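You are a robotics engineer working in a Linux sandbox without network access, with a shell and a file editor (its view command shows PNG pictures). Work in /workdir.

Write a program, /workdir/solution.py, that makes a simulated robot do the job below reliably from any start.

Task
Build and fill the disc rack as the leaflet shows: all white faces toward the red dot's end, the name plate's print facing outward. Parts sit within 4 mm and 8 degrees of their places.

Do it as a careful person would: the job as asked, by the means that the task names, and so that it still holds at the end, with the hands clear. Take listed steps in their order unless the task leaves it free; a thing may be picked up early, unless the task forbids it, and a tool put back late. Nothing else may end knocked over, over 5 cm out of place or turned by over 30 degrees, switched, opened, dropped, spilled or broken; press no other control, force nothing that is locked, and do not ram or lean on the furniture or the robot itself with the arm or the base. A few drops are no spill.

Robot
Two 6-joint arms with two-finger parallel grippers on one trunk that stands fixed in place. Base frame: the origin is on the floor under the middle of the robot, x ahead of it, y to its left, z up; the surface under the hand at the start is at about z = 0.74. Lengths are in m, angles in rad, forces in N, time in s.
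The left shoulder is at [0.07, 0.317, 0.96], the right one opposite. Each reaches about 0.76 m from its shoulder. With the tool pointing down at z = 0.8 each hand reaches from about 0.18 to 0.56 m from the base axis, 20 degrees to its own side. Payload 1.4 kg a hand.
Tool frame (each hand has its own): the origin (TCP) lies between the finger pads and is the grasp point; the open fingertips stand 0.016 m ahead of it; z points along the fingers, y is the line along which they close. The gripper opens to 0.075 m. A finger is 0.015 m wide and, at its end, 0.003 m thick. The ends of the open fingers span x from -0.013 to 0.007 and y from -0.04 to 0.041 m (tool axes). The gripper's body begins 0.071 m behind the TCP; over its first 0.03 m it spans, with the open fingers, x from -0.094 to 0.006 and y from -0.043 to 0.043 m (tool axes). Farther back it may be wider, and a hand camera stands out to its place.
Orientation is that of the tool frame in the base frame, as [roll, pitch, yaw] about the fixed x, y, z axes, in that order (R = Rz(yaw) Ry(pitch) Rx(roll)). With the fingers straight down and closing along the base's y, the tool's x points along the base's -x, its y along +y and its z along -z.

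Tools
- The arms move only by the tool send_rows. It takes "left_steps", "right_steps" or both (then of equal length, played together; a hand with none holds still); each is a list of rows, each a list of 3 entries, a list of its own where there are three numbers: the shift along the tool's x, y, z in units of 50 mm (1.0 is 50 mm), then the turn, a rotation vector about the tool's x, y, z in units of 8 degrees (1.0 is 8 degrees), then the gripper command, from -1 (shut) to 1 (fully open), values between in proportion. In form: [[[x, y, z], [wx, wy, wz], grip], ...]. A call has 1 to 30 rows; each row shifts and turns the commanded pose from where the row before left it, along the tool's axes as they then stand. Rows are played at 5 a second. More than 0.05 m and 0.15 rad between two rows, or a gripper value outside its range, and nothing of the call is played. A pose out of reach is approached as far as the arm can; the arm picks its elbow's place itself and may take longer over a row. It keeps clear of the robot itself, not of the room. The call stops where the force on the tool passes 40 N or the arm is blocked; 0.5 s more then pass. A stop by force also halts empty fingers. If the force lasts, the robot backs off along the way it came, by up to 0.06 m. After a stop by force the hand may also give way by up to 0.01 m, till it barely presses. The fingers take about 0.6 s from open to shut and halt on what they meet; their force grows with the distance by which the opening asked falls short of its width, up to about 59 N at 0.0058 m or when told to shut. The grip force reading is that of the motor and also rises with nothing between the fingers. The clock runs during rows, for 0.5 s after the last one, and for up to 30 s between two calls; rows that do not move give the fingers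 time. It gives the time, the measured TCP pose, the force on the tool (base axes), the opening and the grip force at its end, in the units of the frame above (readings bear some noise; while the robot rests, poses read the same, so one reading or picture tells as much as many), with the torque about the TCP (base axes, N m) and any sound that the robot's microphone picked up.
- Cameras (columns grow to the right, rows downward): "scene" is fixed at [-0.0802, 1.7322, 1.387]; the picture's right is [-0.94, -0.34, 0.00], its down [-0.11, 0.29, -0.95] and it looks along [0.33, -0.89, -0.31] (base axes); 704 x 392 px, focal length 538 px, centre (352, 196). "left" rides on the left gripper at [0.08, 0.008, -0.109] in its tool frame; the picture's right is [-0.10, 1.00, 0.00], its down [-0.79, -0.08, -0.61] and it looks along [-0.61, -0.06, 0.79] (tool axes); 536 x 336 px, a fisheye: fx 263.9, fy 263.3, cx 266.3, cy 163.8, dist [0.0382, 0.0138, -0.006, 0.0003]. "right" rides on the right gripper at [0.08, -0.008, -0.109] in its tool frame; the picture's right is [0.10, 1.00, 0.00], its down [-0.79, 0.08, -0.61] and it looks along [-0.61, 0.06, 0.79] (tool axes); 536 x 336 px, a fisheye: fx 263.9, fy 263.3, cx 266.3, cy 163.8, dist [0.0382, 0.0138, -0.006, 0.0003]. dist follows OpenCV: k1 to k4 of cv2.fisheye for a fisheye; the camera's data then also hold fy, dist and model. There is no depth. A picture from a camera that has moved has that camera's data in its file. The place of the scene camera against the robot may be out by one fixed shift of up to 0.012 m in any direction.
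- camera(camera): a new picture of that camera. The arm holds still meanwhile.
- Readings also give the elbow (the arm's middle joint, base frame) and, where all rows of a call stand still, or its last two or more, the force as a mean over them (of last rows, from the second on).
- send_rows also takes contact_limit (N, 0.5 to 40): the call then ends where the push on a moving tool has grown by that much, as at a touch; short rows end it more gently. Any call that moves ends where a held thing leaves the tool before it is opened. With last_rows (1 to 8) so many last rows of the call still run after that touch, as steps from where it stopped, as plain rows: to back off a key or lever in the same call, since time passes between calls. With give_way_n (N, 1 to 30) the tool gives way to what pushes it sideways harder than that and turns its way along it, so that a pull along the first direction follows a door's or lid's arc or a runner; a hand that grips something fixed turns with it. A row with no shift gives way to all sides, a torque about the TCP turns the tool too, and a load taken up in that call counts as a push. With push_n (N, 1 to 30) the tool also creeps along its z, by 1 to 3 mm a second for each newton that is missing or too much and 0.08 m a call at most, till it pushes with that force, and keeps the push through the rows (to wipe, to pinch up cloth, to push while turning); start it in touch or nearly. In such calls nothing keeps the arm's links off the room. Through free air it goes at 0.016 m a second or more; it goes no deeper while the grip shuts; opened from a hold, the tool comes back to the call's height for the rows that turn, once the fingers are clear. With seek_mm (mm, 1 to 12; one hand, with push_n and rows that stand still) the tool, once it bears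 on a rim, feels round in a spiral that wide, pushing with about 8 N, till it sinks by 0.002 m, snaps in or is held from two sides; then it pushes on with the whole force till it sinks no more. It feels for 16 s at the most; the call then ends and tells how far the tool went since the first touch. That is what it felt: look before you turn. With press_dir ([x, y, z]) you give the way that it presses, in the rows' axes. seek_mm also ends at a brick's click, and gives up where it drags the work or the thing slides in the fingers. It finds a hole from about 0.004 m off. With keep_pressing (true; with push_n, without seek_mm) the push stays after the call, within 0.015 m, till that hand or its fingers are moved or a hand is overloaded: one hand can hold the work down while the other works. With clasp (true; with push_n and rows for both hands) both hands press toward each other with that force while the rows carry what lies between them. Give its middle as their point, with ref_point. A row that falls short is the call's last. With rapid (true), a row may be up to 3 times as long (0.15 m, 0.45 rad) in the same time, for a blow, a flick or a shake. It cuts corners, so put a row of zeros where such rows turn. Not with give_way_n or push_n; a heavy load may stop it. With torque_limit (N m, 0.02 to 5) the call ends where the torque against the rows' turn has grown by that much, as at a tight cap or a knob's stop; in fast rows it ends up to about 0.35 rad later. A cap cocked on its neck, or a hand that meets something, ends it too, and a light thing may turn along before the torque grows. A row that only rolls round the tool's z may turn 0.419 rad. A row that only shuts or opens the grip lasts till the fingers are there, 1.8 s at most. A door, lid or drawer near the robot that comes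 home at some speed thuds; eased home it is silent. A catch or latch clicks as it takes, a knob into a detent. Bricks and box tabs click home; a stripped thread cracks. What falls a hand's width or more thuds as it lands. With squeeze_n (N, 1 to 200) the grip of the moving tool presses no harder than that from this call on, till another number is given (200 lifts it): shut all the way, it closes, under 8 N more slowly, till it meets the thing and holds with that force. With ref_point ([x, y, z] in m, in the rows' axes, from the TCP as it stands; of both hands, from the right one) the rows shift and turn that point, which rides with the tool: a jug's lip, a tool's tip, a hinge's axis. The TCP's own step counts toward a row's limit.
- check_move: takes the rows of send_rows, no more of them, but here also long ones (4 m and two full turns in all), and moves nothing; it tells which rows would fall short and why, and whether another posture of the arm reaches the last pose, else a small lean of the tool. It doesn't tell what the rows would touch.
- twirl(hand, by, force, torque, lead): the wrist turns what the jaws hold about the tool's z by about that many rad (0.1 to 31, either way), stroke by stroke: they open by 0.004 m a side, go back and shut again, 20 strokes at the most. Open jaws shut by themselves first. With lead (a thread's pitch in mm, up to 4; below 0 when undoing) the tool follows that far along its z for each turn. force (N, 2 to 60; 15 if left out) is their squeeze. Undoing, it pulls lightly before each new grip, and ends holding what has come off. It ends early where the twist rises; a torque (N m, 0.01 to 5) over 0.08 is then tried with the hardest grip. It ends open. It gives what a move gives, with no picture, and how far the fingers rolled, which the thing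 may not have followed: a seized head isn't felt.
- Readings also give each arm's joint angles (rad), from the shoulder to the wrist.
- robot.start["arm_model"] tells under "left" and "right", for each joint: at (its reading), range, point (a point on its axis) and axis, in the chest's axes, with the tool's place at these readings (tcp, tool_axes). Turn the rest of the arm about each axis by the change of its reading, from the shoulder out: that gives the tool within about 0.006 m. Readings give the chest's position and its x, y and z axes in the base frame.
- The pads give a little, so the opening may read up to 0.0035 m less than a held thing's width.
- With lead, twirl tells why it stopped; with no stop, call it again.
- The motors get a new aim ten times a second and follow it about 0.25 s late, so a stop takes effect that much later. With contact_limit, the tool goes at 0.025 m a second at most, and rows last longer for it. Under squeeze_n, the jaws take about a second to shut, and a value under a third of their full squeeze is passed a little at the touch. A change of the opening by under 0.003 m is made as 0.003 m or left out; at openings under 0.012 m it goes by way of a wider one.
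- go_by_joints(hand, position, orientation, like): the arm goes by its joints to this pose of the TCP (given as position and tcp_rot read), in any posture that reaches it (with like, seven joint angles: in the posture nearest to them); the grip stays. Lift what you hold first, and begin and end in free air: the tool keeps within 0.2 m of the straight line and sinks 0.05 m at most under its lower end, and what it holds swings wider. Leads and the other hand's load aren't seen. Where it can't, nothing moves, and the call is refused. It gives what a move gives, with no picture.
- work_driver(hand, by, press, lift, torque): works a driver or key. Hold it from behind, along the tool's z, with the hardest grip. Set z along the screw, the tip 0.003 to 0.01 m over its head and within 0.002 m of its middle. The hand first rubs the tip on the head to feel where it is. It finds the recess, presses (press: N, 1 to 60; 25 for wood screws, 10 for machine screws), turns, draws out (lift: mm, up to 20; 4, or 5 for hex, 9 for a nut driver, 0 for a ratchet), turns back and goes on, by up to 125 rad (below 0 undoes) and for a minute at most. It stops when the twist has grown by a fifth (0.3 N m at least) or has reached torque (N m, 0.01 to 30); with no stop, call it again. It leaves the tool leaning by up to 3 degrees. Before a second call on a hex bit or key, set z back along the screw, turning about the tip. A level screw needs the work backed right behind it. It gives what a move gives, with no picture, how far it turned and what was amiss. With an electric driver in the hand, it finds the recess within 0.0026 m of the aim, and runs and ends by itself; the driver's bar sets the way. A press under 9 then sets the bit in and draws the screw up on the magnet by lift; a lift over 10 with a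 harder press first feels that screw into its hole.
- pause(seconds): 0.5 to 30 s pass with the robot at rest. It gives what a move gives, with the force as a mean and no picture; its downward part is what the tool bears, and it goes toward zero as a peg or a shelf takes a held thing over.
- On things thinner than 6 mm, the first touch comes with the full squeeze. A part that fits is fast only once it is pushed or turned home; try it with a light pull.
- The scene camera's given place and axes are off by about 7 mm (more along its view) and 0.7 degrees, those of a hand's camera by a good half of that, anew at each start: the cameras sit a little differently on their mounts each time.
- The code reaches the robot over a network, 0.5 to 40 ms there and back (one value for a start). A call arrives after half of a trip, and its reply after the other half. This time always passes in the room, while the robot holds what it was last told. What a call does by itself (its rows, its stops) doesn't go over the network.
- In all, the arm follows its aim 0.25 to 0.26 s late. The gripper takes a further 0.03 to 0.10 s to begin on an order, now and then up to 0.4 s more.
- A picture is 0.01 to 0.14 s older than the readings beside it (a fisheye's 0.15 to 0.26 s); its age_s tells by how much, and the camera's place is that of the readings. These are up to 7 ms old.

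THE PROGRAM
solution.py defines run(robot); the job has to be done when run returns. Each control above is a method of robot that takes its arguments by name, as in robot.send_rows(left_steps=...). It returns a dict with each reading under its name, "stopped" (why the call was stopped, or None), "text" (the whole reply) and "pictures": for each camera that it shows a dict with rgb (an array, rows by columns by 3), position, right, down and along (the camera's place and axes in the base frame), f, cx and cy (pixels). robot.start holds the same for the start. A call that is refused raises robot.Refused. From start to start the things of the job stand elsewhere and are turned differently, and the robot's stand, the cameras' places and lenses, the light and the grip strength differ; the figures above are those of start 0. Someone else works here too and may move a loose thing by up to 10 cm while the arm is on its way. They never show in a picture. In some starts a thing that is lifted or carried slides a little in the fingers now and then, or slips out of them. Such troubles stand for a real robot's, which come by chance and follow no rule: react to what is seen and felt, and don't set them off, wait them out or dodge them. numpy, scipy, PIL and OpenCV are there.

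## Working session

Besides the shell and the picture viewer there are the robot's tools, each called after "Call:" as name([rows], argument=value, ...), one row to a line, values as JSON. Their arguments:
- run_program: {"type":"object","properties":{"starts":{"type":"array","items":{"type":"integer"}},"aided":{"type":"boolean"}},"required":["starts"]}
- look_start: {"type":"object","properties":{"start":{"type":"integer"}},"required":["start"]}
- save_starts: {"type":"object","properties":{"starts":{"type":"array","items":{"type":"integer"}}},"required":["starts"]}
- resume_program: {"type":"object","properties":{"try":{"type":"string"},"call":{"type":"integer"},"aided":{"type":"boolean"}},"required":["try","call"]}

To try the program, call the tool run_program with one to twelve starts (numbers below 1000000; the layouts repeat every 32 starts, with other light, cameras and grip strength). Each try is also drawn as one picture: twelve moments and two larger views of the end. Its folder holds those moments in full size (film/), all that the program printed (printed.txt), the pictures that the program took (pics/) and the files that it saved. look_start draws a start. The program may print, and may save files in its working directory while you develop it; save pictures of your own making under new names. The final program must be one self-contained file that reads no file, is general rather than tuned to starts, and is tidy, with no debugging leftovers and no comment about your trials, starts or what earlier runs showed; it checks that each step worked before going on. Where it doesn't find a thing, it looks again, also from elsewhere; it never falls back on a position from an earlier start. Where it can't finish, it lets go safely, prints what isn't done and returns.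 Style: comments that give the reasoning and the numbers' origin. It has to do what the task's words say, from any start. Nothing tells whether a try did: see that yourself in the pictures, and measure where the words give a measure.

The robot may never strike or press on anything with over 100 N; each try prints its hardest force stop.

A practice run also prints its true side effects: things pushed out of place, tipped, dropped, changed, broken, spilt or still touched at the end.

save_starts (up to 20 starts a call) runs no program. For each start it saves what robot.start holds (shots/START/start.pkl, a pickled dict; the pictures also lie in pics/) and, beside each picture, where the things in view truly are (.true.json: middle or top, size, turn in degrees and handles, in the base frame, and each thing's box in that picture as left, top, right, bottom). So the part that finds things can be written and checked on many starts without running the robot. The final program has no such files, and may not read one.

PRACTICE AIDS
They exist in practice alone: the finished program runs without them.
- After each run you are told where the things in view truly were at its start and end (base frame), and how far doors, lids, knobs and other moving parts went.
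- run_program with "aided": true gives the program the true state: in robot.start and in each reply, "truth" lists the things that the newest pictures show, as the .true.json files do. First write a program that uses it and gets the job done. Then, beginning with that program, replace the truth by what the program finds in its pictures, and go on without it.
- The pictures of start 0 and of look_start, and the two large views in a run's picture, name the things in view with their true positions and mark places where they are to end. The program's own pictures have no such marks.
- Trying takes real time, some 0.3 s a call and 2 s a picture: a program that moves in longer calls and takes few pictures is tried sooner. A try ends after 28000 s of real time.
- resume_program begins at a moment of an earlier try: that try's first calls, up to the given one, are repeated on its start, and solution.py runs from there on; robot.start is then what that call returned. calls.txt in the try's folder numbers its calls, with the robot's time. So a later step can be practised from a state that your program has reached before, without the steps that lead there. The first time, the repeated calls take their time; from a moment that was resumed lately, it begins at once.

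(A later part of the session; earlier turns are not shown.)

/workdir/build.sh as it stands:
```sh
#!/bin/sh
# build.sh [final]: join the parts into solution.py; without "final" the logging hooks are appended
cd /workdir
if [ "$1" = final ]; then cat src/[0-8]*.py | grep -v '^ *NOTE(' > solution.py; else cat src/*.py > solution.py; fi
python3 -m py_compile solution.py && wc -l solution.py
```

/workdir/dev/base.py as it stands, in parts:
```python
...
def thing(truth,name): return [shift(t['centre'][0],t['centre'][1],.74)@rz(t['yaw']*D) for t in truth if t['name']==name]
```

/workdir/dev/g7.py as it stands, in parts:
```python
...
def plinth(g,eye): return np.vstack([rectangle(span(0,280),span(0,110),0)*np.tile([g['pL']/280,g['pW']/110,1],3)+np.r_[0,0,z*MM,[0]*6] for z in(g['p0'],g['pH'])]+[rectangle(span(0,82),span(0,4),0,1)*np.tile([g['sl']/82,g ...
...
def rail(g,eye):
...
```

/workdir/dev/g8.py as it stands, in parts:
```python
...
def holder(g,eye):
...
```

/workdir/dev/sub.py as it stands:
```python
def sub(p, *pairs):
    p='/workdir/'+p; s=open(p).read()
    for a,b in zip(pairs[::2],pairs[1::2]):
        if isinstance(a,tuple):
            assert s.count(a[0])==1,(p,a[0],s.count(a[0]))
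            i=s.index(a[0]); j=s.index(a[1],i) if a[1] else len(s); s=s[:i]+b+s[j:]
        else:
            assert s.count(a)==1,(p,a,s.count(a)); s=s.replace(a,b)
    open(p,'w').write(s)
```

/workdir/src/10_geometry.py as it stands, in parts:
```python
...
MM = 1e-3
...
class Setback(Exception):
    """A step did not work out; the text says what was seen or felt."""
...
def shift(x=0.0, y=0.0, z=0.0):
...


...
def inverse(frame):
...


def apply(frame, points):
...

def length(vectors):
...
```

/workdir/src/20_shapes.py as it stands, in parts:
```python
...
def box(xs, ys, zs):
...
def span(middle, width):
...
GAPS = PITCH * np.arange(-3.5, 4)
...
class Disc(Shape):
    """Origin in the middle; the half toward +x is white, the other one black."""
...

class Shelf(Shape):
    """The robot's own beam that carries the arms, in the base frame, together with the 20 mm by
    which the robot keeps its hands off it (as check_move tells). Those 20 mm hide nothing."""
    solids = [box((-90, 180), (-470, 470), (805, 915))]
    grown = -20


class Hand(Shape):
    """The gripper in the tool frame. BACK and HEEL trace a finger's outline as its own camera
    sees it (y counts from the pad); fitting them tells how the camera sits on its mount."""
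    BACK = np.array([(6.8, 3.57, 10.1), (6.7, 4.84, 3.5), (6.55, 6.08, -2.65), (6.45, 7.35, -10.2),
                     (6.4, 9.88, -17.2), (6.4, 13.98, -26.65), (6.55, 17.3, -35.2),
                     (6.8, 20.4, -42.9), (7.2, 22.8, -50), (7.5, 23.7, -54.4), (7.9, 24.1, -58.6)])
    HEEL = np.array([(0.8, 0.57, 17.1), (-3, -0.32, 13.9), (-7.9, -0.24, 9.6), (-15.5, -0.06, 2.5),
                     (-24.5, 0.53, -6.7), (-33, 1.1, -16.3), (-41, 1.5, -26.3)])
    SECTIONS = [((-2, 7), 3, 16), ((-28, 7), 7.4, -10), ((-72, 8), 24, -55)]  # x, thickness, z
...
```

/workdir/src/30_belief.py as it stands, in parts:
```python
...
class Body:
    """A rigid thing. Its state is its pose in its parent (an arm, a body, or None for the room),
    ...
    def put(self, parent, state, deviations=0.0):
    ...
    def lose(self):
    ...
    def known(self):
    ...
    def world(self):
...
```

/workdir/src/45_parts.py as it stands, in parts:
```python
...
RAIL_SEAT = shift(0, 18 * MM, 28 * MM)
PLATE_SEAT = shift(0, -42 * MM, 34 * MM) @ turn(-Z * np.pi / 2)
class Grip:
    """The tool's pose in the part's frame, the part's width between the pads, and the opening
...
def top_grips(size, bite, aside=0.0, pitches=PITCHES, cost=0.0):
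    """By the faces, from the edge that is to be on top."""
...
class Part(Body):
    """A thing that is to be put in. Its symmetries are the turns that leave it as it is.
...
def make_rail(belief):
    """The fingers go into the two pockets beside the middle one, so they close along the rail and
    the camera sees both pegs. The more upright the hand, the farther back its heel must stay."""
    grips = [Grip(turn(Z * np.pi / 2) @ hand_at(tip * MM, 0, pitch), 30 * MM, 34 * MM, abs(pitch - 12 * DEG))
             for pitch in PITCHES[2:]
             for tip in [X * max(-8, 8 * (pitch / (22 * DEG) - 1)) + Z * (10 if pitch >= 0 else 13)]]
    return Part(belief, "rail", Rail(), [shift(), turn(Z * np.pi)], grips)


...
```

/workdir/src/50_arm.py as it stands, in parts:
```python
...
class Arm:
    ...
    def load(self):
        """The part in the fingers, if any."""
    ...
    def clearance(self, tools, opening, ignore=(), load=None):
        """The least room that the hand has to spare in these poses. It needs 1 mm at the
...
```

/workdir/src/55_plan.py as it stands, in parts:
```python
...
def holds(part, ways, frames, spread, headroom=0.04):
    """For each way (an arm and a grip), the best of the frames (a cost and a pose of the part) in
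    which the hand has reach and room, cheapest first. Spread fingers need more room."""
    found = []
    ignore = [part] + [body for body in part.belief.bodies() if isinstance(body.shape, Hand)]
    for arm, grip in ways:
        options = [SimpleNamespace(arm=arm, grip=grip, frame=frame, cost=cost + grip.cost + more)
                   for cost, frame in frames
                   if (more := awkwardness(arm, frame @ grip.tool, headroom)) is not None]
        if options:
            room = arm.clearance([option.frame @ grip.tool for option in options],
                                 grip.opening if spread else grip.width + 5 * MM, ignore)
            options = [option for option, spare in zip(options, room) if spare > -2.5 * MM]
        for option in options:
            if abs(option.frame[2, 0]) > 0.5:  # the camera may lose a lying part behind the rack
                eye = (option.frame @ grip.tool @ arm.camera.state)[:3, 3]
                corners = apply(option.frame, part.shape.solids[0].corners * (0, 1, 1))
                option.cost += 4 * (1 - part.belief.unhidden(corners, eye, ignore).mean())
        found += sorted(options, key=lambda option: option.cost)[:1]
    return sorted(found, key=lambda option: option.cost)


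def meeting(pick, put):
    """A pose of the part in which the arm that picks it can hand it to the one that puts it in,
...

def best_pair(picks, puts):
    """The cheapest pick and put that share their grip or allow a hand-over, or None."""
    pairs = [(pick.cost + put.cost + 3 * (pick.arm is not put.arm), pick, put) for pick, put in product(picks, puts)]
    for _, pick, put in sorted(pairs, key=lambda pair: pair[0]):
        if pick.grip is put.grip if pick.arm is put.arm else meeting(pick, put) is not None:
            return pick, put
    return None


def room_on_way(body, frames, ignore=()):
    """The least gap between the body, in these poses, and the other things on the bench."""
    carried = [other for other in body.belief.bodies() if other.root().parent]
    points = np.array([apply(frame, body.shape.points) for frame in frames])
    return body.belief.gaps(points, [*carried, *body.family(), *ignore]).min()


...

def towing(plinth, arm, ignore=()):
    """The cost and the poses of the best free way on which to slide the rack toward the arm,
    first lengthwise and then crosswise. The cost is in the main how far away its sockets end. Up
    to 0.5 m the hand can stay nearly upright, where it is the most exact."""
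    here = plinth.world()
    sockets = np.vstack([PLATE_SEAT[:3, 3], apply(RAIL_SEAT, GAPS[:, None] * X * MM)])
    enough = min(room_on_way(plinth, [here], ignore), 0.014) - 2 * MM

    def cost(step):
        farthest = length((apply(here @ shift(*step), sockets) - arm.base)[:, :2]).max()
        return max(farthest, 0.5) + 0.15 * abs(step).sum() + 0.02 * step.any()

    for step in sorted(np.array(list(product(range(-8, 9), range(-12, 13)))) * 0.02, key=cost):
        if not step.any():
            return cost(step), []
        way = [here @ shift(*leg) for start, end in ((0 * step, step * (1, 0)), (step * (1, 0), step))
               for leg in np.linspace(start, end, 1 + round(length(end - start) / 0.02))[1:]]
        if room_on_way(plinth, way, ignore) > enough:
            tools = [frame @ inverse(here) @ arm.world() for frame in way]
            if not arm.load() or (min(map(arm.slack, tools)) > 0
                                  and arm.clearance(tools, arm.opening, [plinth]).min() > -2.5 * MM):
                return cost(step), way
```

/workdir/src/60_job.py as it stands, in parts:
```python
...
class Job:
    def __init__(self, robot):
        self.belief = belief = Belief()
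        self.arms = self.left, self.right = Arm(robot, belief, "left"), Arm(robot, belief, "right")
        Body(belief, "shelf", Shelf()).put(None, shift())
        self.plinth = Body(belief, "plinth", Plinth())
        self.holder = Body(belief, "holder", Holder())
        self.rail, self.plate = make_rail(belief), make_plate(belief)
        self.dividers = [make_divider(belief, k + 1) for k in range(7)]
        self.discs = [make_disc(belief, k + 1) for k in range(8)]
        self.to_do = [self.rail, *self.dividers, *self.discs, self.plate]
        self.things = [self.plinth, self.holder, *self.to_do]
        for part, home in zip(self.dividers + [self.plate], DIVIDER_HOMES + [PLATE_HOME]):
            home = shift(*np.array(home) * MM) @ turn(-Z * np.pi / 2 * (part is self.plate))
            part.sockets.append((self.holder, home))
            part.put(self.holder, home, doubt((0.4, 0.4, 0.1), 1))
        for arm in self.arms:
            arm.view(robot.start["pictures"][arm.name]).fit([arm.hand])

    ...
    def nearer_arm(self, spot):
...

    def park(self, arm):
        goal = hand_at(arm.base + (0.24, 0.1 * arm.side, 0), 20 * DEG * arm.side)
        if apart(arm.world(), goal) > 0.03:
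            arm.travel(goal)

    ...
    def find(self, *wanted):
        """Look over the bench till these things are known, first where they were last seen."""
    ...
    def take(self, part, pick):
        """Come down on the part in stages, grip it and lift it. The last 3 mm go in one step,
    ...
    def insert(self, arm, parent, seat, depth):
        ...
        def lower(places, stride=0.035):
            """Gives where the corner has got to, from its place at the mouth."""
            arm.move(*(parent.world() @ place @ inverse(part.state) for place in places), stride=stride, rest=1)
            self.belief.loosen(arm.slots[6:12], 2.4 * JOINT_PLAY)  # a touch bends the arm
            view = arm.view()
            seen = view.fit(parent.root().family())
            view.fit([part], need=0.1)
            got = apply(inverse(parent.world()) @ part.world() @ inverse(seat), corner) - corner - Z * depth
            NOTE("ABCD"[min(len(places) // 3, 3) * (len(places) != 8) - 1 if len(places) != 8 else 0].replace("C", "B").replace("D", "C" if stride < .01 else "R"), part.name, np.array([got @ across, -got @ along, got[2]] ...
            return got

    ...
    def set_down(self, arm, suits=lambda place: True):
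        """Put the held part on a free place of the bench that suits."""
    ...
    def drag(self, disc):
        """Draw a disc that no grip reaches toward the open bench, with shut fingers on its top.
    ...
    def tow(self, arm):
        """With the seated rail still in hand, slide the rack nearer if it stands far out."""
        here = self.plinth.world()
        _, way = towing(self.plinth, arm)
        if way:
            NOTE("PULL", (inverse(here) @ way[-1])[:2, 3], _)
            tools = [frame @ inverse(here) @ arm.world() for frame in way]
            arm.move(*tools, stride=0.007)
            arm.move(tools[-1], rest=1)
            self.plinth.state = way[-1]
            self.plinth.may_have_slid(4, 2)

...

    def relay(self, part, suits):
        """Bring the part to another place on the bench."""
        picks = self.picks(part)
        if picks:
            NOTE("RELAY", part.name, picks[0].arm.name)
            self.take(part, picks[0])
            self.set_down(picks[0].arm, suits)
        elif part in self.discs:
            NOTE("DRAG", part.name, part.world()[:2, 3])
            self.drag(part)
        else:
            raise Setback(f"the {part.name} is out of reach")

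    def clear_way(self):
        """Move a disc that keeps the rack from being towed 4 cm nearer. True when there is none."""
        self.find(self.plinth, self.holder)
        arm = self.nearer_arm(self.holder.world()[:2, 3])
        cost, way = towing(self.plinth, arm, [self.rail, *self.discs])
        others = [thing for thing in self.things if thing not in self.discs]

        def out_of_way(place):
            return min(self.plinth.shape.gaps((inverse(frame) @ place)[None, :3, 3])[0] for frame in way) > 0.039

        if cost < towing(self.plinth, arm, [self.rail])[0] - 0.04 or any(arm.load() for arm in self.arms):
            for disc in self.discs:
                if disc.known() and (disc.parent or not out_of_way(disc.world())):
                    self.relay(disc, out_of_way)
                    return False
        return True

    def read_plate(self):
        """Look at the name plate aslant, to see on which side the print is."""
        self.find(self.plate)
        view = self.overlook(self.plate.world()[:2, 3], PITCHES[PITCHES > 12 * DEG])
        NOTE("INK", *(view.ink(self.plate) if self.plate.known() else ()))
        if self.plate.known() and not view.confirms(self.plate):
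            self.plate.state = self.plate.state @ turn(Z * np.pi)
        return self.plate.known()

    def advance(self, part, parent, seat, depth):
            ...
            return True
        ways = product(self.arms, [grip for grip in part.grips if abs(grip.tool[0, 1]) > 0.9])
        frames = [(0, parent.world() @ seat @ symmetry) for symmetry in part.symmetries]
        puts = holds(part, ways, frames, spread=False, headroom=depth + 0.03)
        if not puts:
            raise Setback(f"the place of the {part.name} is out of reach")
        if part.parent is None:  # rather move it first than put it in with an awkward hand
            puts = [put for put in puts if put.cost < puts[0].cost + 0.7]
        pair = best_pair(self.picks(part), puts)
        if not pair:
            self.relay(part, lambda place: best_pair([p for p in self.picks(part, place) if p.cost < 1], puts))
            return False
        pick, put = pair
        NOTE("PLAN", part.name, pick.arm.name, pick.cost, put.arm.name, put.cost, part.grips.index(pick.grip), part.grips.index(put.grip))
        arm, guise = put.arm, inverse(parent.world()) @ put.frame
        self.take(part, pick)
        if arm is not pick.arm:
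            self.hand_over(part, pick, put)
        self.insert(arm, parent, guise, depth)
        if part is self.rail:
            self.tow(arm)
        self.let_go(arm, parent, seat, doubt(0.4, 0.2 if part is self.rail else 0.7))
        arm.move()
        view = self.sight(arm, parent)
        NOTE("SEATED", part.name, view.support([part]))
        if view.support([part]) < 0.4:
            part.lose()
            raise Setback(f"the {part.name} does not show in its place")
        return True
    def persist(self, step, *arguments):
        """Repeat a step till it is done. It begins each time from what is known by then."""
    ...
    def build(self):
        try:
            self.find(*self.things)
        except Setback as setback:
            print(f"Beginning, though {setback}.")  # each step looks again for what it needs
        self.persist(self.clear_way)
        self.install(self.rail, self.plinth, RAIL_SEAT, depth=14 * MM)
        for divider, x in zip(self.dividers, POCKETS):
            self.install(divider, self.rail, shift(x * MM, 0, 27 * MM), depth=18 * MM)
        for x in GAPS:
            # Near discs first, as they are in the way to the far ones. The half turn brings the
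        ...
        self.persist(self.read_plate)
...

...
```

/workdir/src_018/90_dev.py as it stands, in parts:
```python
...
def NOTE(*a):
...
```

```bash
cd /workdir/dev && python - <<'EOF' && sh dry2.sh
from sub import sub
sub('src/20_shapes.py',
('class Shelf(Shape):','class Hand('),
'''class FullRack(Shape):
    """The room that the rail with its discs will take up, in the plinth's frame."""
    solids = [box(span(0, 170), span(18, 44), (0, 91)), box(span(0, 236), span(18, 40), (0, 52))]


class Shelf(Shape):
    """The robot's own beam and the arms' feet on it, in the base frame, with the 12 mm by which
    the robot keeps its hands off them (as check_move tells). Those 12 mm hide nothing."""
    solids = [box((-82, 172), (-462, 462), (813, 907))] + [
        box((0, 180), span(y, 130), (880, 925)) for y in (-300, 300)]
    grown = -12


''')
sub('src/45_parts.py',
'''The more upright the hand, the farther back its heel must stay."""''',
'''The more upright the hand, the farther back its heel must stay.
    Where only one end is in reach, its end stop serves to fetch the rail."""''',
'''    return Part(belief, "rail"''','''    for stop in top_grips(np.array([8.6, 30, 2 * 47.6]) * MM, 16 * MM, cost=2):
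        grips.append(Grip(shift(79 * MM) @ stop.tool, stop.width, stop.opening, stop.cost))
    return Part(belief, "rail"''')
sub('src/55_plan.py',('def towing(',''),
'''def swept(plinth, way, place):
    """Whether the plinth, on this way, closes in on a disc at this place to under 14 mm."""
    gaps = plinth.shape.gaps(np.array([(inverse(frame) @ place)[:3, 3] for frame in [plinth.world(), *way]]))
    return gaps.min() < min(gaps[0] - 2 * MM, Disc.size[1] / 2 + 14 * MM)


def towing(plinth, arm, movable=()):
    """The poses of the best way on which to slide the rack toward the arm, first lengthwise and
    then crosswise. Up to 0.5 m from its foot the hand can stay nearly upright, where it is the
    most exact; under x = 0.4 its camera meets the shelf. Starting at all has to gain 2 cm of
    these, and so has each movable disc that must be cleared away."""
    here = plinth.world()
    sockets = np.vstack([PLATE_SEAT[:3, 3], apply(RAIL_SEAT, GAPS[:, None] * X * MM)])
    enough = min(room_on_way(plinth, [here], movable), 0.012) - 3 * MM

    def cost(step):
        ends = apply(here @ shift(*step), sockets)[:, :2]
        return (max(length(ends - arm.base[:2]).max(), 0.5) - min(ends[:, 0].min(), 0.4)
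                + 0.15 * abs(step).sum() + 0.02 * step.any())

    def possible(way):
        tools = [frame @ inverse(here) @ arm.world() for frame in way]
        return room_on_way(plinth, way, movable) > enough and (not arm.load() or (
            min(map(arm.slack, tools)) > 0 and arm.clearance(tools, arm.opening, [plinth]).min() > -2.5 * MM))

    least, best = cost(np.zeros(2)), []
    for step in sorted(np.array(list(product(range(-8, 9), range(-12, 13)))) * 0.02, key=cost):
        if cost(step) >= least:
            break
        way = [here @ shift(*leg) for start, end in ((0 * step, step * (1, 0)), (step * (1, 0), step))
               for leg in np.linspace(start, end, 1 + round(length(end - start) / 0.02))[1:]]
        total = cost(step) + 0.02 * sum(swept(plinth, way, thing.world()) for thing in movable
                                        if isinstance(thing.shape, Disc))
        if total < least and possible(way):
            least, best = total, way
    return best


''')
sub('src/60_job.py',
'''        _, way = towing(self.plinth, arm)
''','''        way = towing(self.plinth, arm)
''',
'[:2, 3], _)','[:2, 3])',
'''        self.rail, self.plate = make''','''        self.full_rack = Body(belief, "full rack", FullRack())
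        self.rail, self.plate = make''',
('    def relay(','    def read_plate('),
'''    def relay(self, part, suits):
        """Bring the part to a place on the bench that suits. True once it is there."""
        self.find(part)
        picks = self.picks(part)
        if picks:
            NOTE("RELAY", part.name, picks[0].arm.name, picks[0].cost)
            self.take(part, picks[0])
            self.set_down(picks[0].arm, suits)
        elif part in self.discs:
            NOTE("DRAG", part.name, part.world()[:2, 3])
            self.drag(part)
        else:
            raise Setback(f"the {part.name} is out of reach")
        return bool(picks)

    def clear_site(self):
        """Move the discs that lie where the rack is to be towed, or that it would shut in."""
        def pick_costs():
            return np.array([min([pick.cost for pick in self.picks(disc)], default=9) for disc in discs])

        discs = [disc for disc in self.discs if disc.known()]
        way = towing(self.plinth, self.nearer_arm(self.holder.world()[:2, 3]), [self.rail, *discs])
        self.full_rack.put(None, way[-1] if way else self.plinth.world())
        later = pick_costs()
        self.full_rack.lose()
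        for disc, harder in zip(discs, later - pick_costs()):
            if harder > 0.4 or swept(self.plinth, way, disc.world()):
                self.persist(self.relay, disc, lambda place: not swept(self.plinth, way, place))

''',
'''            self.find(*self.things)
''','''            self.find(*self.things)
            self.clear_site()
''',
'''        self.persist(self.clear_way)
''','''            self.persist(self.clear_hands)
''')
EOF
```

```text
18 732s 202;RELAY disc no. 2 right 0.12;RELAY disc no. 5 right 0.11;PLAN rail right 2.55 left 0.95 33 13;PULL [-0.12  0.2 ];PLAN name plate left 3.2 right 0.94 93 59
0 604s 183;PLAN rail right 2.98 left 0.71 31 11
1 612s 185
2 627s 185;route right  clear -0.004 slack 0.62 [ 0.302 -0.401  0.976] [ 0.338 -0.305  0.808]
3 638s 188;PULL [ 0.   -0.04];route right  clear -0.006 slack 0.68 [ 0.302 -0.401  0.976] [ 0.282 -0.112  0.808]
4 636s 187;PULL [ 0.  -0.1];DRAG disc no. 7 [0.69 0.01]
5 622s 188
6 648s 188;PLAN rail right 3.11 left 0.83 45 2;route left  clear -0.006 slack 0.51 [0.302 0.401 0.976] [0.35  0.028 0.921];RELAY disc no. 2 left 0.26
7 606s 181;PLAN name plate left 2.15 left 0.42 21 21
8 624s 185;PULL [-0.02 -0.04];DRAG disc no. 8 [ 0.75 -0.27]
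9 629s 190;PLAN rail right 2.97 left 0.62 30 10;route right rail clear -0.005 slack 0.62 [0.189 0.13  0.825] [ 0.262 -0.057  0.921];DRAG disc no. 7 [ 0.18 -0.03];DRAG disc no. 7 [ 0.19 -0.  ];PLAN disc no. 7 right 1.78 left 0.09 16 0
10 674s 193;PLAN rail right 3.08 left 0.62 30 10;RELAY disc no. 8 left 0.82
11 655s 190;RELAY disc no. 8 left 2.4;PULL [ 0.   -0.04];RELAY disc no. 7 left 0.68;route left disc no. 7 clear -0.002 slack 0.60 [0.651 0.034 0.797] [0.314 0.007 0.797]
12 616s 182
13 681s 194;RELAY disc no. 2 left 0.11;RELAY disc no. 8 right 0.68;PLAN rail right 2.96 left 0.73 31 11;PULL [ 0.06 -0.18]
14 622s 184;RELAY rail left 0.46
15 629s 186;route right  clear -0.010 slack 0.64 [ 0.302 -0.401  0.976] [ 0.334 -0.231  0.808];route right disc no. 7 clear -0.006 slack 0.44 [ 0.334 -0.231  0.798] [ 0.305 -0.109  0.889]
16 638s 191;RELAY rail left 0.47
17 658s 190;PLAN rail left 2.48 right 0.9 32 12;PULL [ 0.02 -0.02];PLAN disc no. 6 left 1.83 right 0.91 17 2;PLAN disc no. 8 left 0.86 right 0.91 16 2
19 592s 180;PULL [0.  0.1];PLAN disc no. 8 left 0.12 right 0.33 12 1;route left  clear -0.002 slack 0.94 [0.448 0.161 0.854] [ 0.26  -0.142  0.808]
20 645s 187;PULL [ 0.  -0.1];DRAG disc no. 8 [ 0.73 -0.09]
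21 627s 185
```

```bash
cd /workdir/dev && python - <<'EOF' && sh dry2.sh
from sub import sub
sub('src/55_plan.py',
'''        if options:
            room = arm.clearance([option.frame @ grip.tool for option in options],
                                 grip.opening if spread else grip.width + 5 * MM, ignore)
            options = [option for option, spare in zip(options, room) if spare > -2.5 * MM]
''','''        if options:
            tools = [shift(z=z) @ option.frame @ grip.tool for option in options for z in (0, headroom)]
            room = arm.clearance(tools, grip.opening if spread else grip.width + 5 * MM, ignore)
            options = [option for option, spare in zip(options, room.reshape(-1, 2)) if min(spare) > -2.5 * MM]
''',
('def best_pair(','def room_on_way('),
'''def best_pair(part, picks, puts):
    """The cheapest pick and put that share their grip or allow a hand-over, or None. The rail is
    too long to be swung about between the hands."""
    pairs = [(pick.cost + put.cost + 3 * (pick.arm is not put.arm), pick, put) for pick, put in product(picks, puts)]
    for _, pick, put in sorted(pairs, key=lambda pair: pair[0]):
        if pick.arm is put.arm:
            if pick.grip is put.grip:
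                return pick, put
        elif not isinstance(part.shape, Rail) and meeting(pick, put) is not None:
            return pick, put
    return None


''')
sub('src/60_job.py',
'best_pair(self.picks(part), puts)','best_pair(part, self.picks(part), puts)',
'''            self.relay(part, lambda place: best_pair([p for p in self.picks(part, place) if p.cost < 1], puts))
''','''            self.relay(part, lambda place: best_pair(
                part, [pick for pick in self.picks(part, place) if pick.cost < 1], puts))
''',
'''        if part is self.rail:
            self.tow(arm)''','''        if part is self.rail and arm is self.building_arm():
            self.tow(arm)''',
'self.nearer_arm(self.holder.world()[:2, 3]), [self','self.building_arm(), [self',
'''    def park(self, arm):''','''    def building_arm(self):
        """The arm that has the dividers on its side."""
        return self.nearer_arm((self.holder.world() if self.holder.known() else self.holder.last_seen)[:2, 3])

    def park(self, arm):''',
'''        try:
            self.find(*self.things)
''','''        self.find(self.plinth, self.holder, self.rail)
        try:
            self.find(*self.things)
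''')
EOF
```

```text
18 763s 206;RELAY disc no. 2 right 0.12;RELAY disc no. 5 right 0.11;RELAY rail left 0.15;PULL [-0.12  0.2 ];PLAN name plate left 3.2 right 0.94 93 59
0 603s 182;RELAY rail left 0.34
1 629s 189
2 629s 186
3 668s 194;PULL [ 0.   -0.04]
4 636s 187;PULL [ 0.  -0.1];DRAG disc no. 7 [0.69 0.01]
5 634s 190
6 651s 187;RELAY rail left 0.55;RELAY disc no. 2 left 0.26
7 606s 181;PLAN name plate left 2.15 left 0.42 21 21
8 627s 186;PULL [-0.02 -0.04];DRAG disc no. 8 [ 0.75 -0.27]
9 639s 191;RELAY rail left 2.59;DRAG disc no. 7 [ 0.18 -0.03];DRAG disc no. 7 [ 0.19 -0.  ];PLAN disc no. 7 right 1.78 left 0.09 16 0
10 685s 196;RELAY rail left 0.4;RELAY disc no. 8 left 0.82
11 657s 191;RELAY disc no. 8 left 2.4;PULL [ 0.   -0.04];RELAY disc no. 7 left 0.68;route left disc no. 7 clear -0.002 slack 0.60 [0.651 0.034 0.797] [0.314 0.007 0.797]
12 634s 186
13 681s 193;RELAY disc no. 2 left 0.11;RELAY disc no. 8 right 0.68;RELAY rail left 0.21;PULL [ 0.06 -0.18]
14 622s 184;RELAY rail left 0.46
15 646s 190
16 650s 193;RELAY rail left 0.47
17 694s 199;RELAY rail left 0.43;RELAY disc no. 6 left 1.83;RELAY disc no. 8 left 0.86
19 593s 181;PULL [0.  0.1];PLAN disc no. 8 left 0.12 right 0.33 12 1;route left  clear -0.002 slack 0.94 [0.448 0.161 0.854] [ 0.26  -0.142  0.808]
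20 645s 187;PULL [ 0.  -0.1];DRAG disc no. 8 [ 0.73 -0.09]
21 638s 187
```

```bash
cd /workdir/dev && python - <<'EOF'
from sub import sub
sub('src/60_job.py',('NOTE("ABCD"',', part.name, np.array([got'),'NOTE({4: "A", 8: "A", 9: "B", 1: "C" if stride < .01 else "R"}[len(places)]')
EOF
cd .. && ./build.sh
```

```text
1790 solution.py
```

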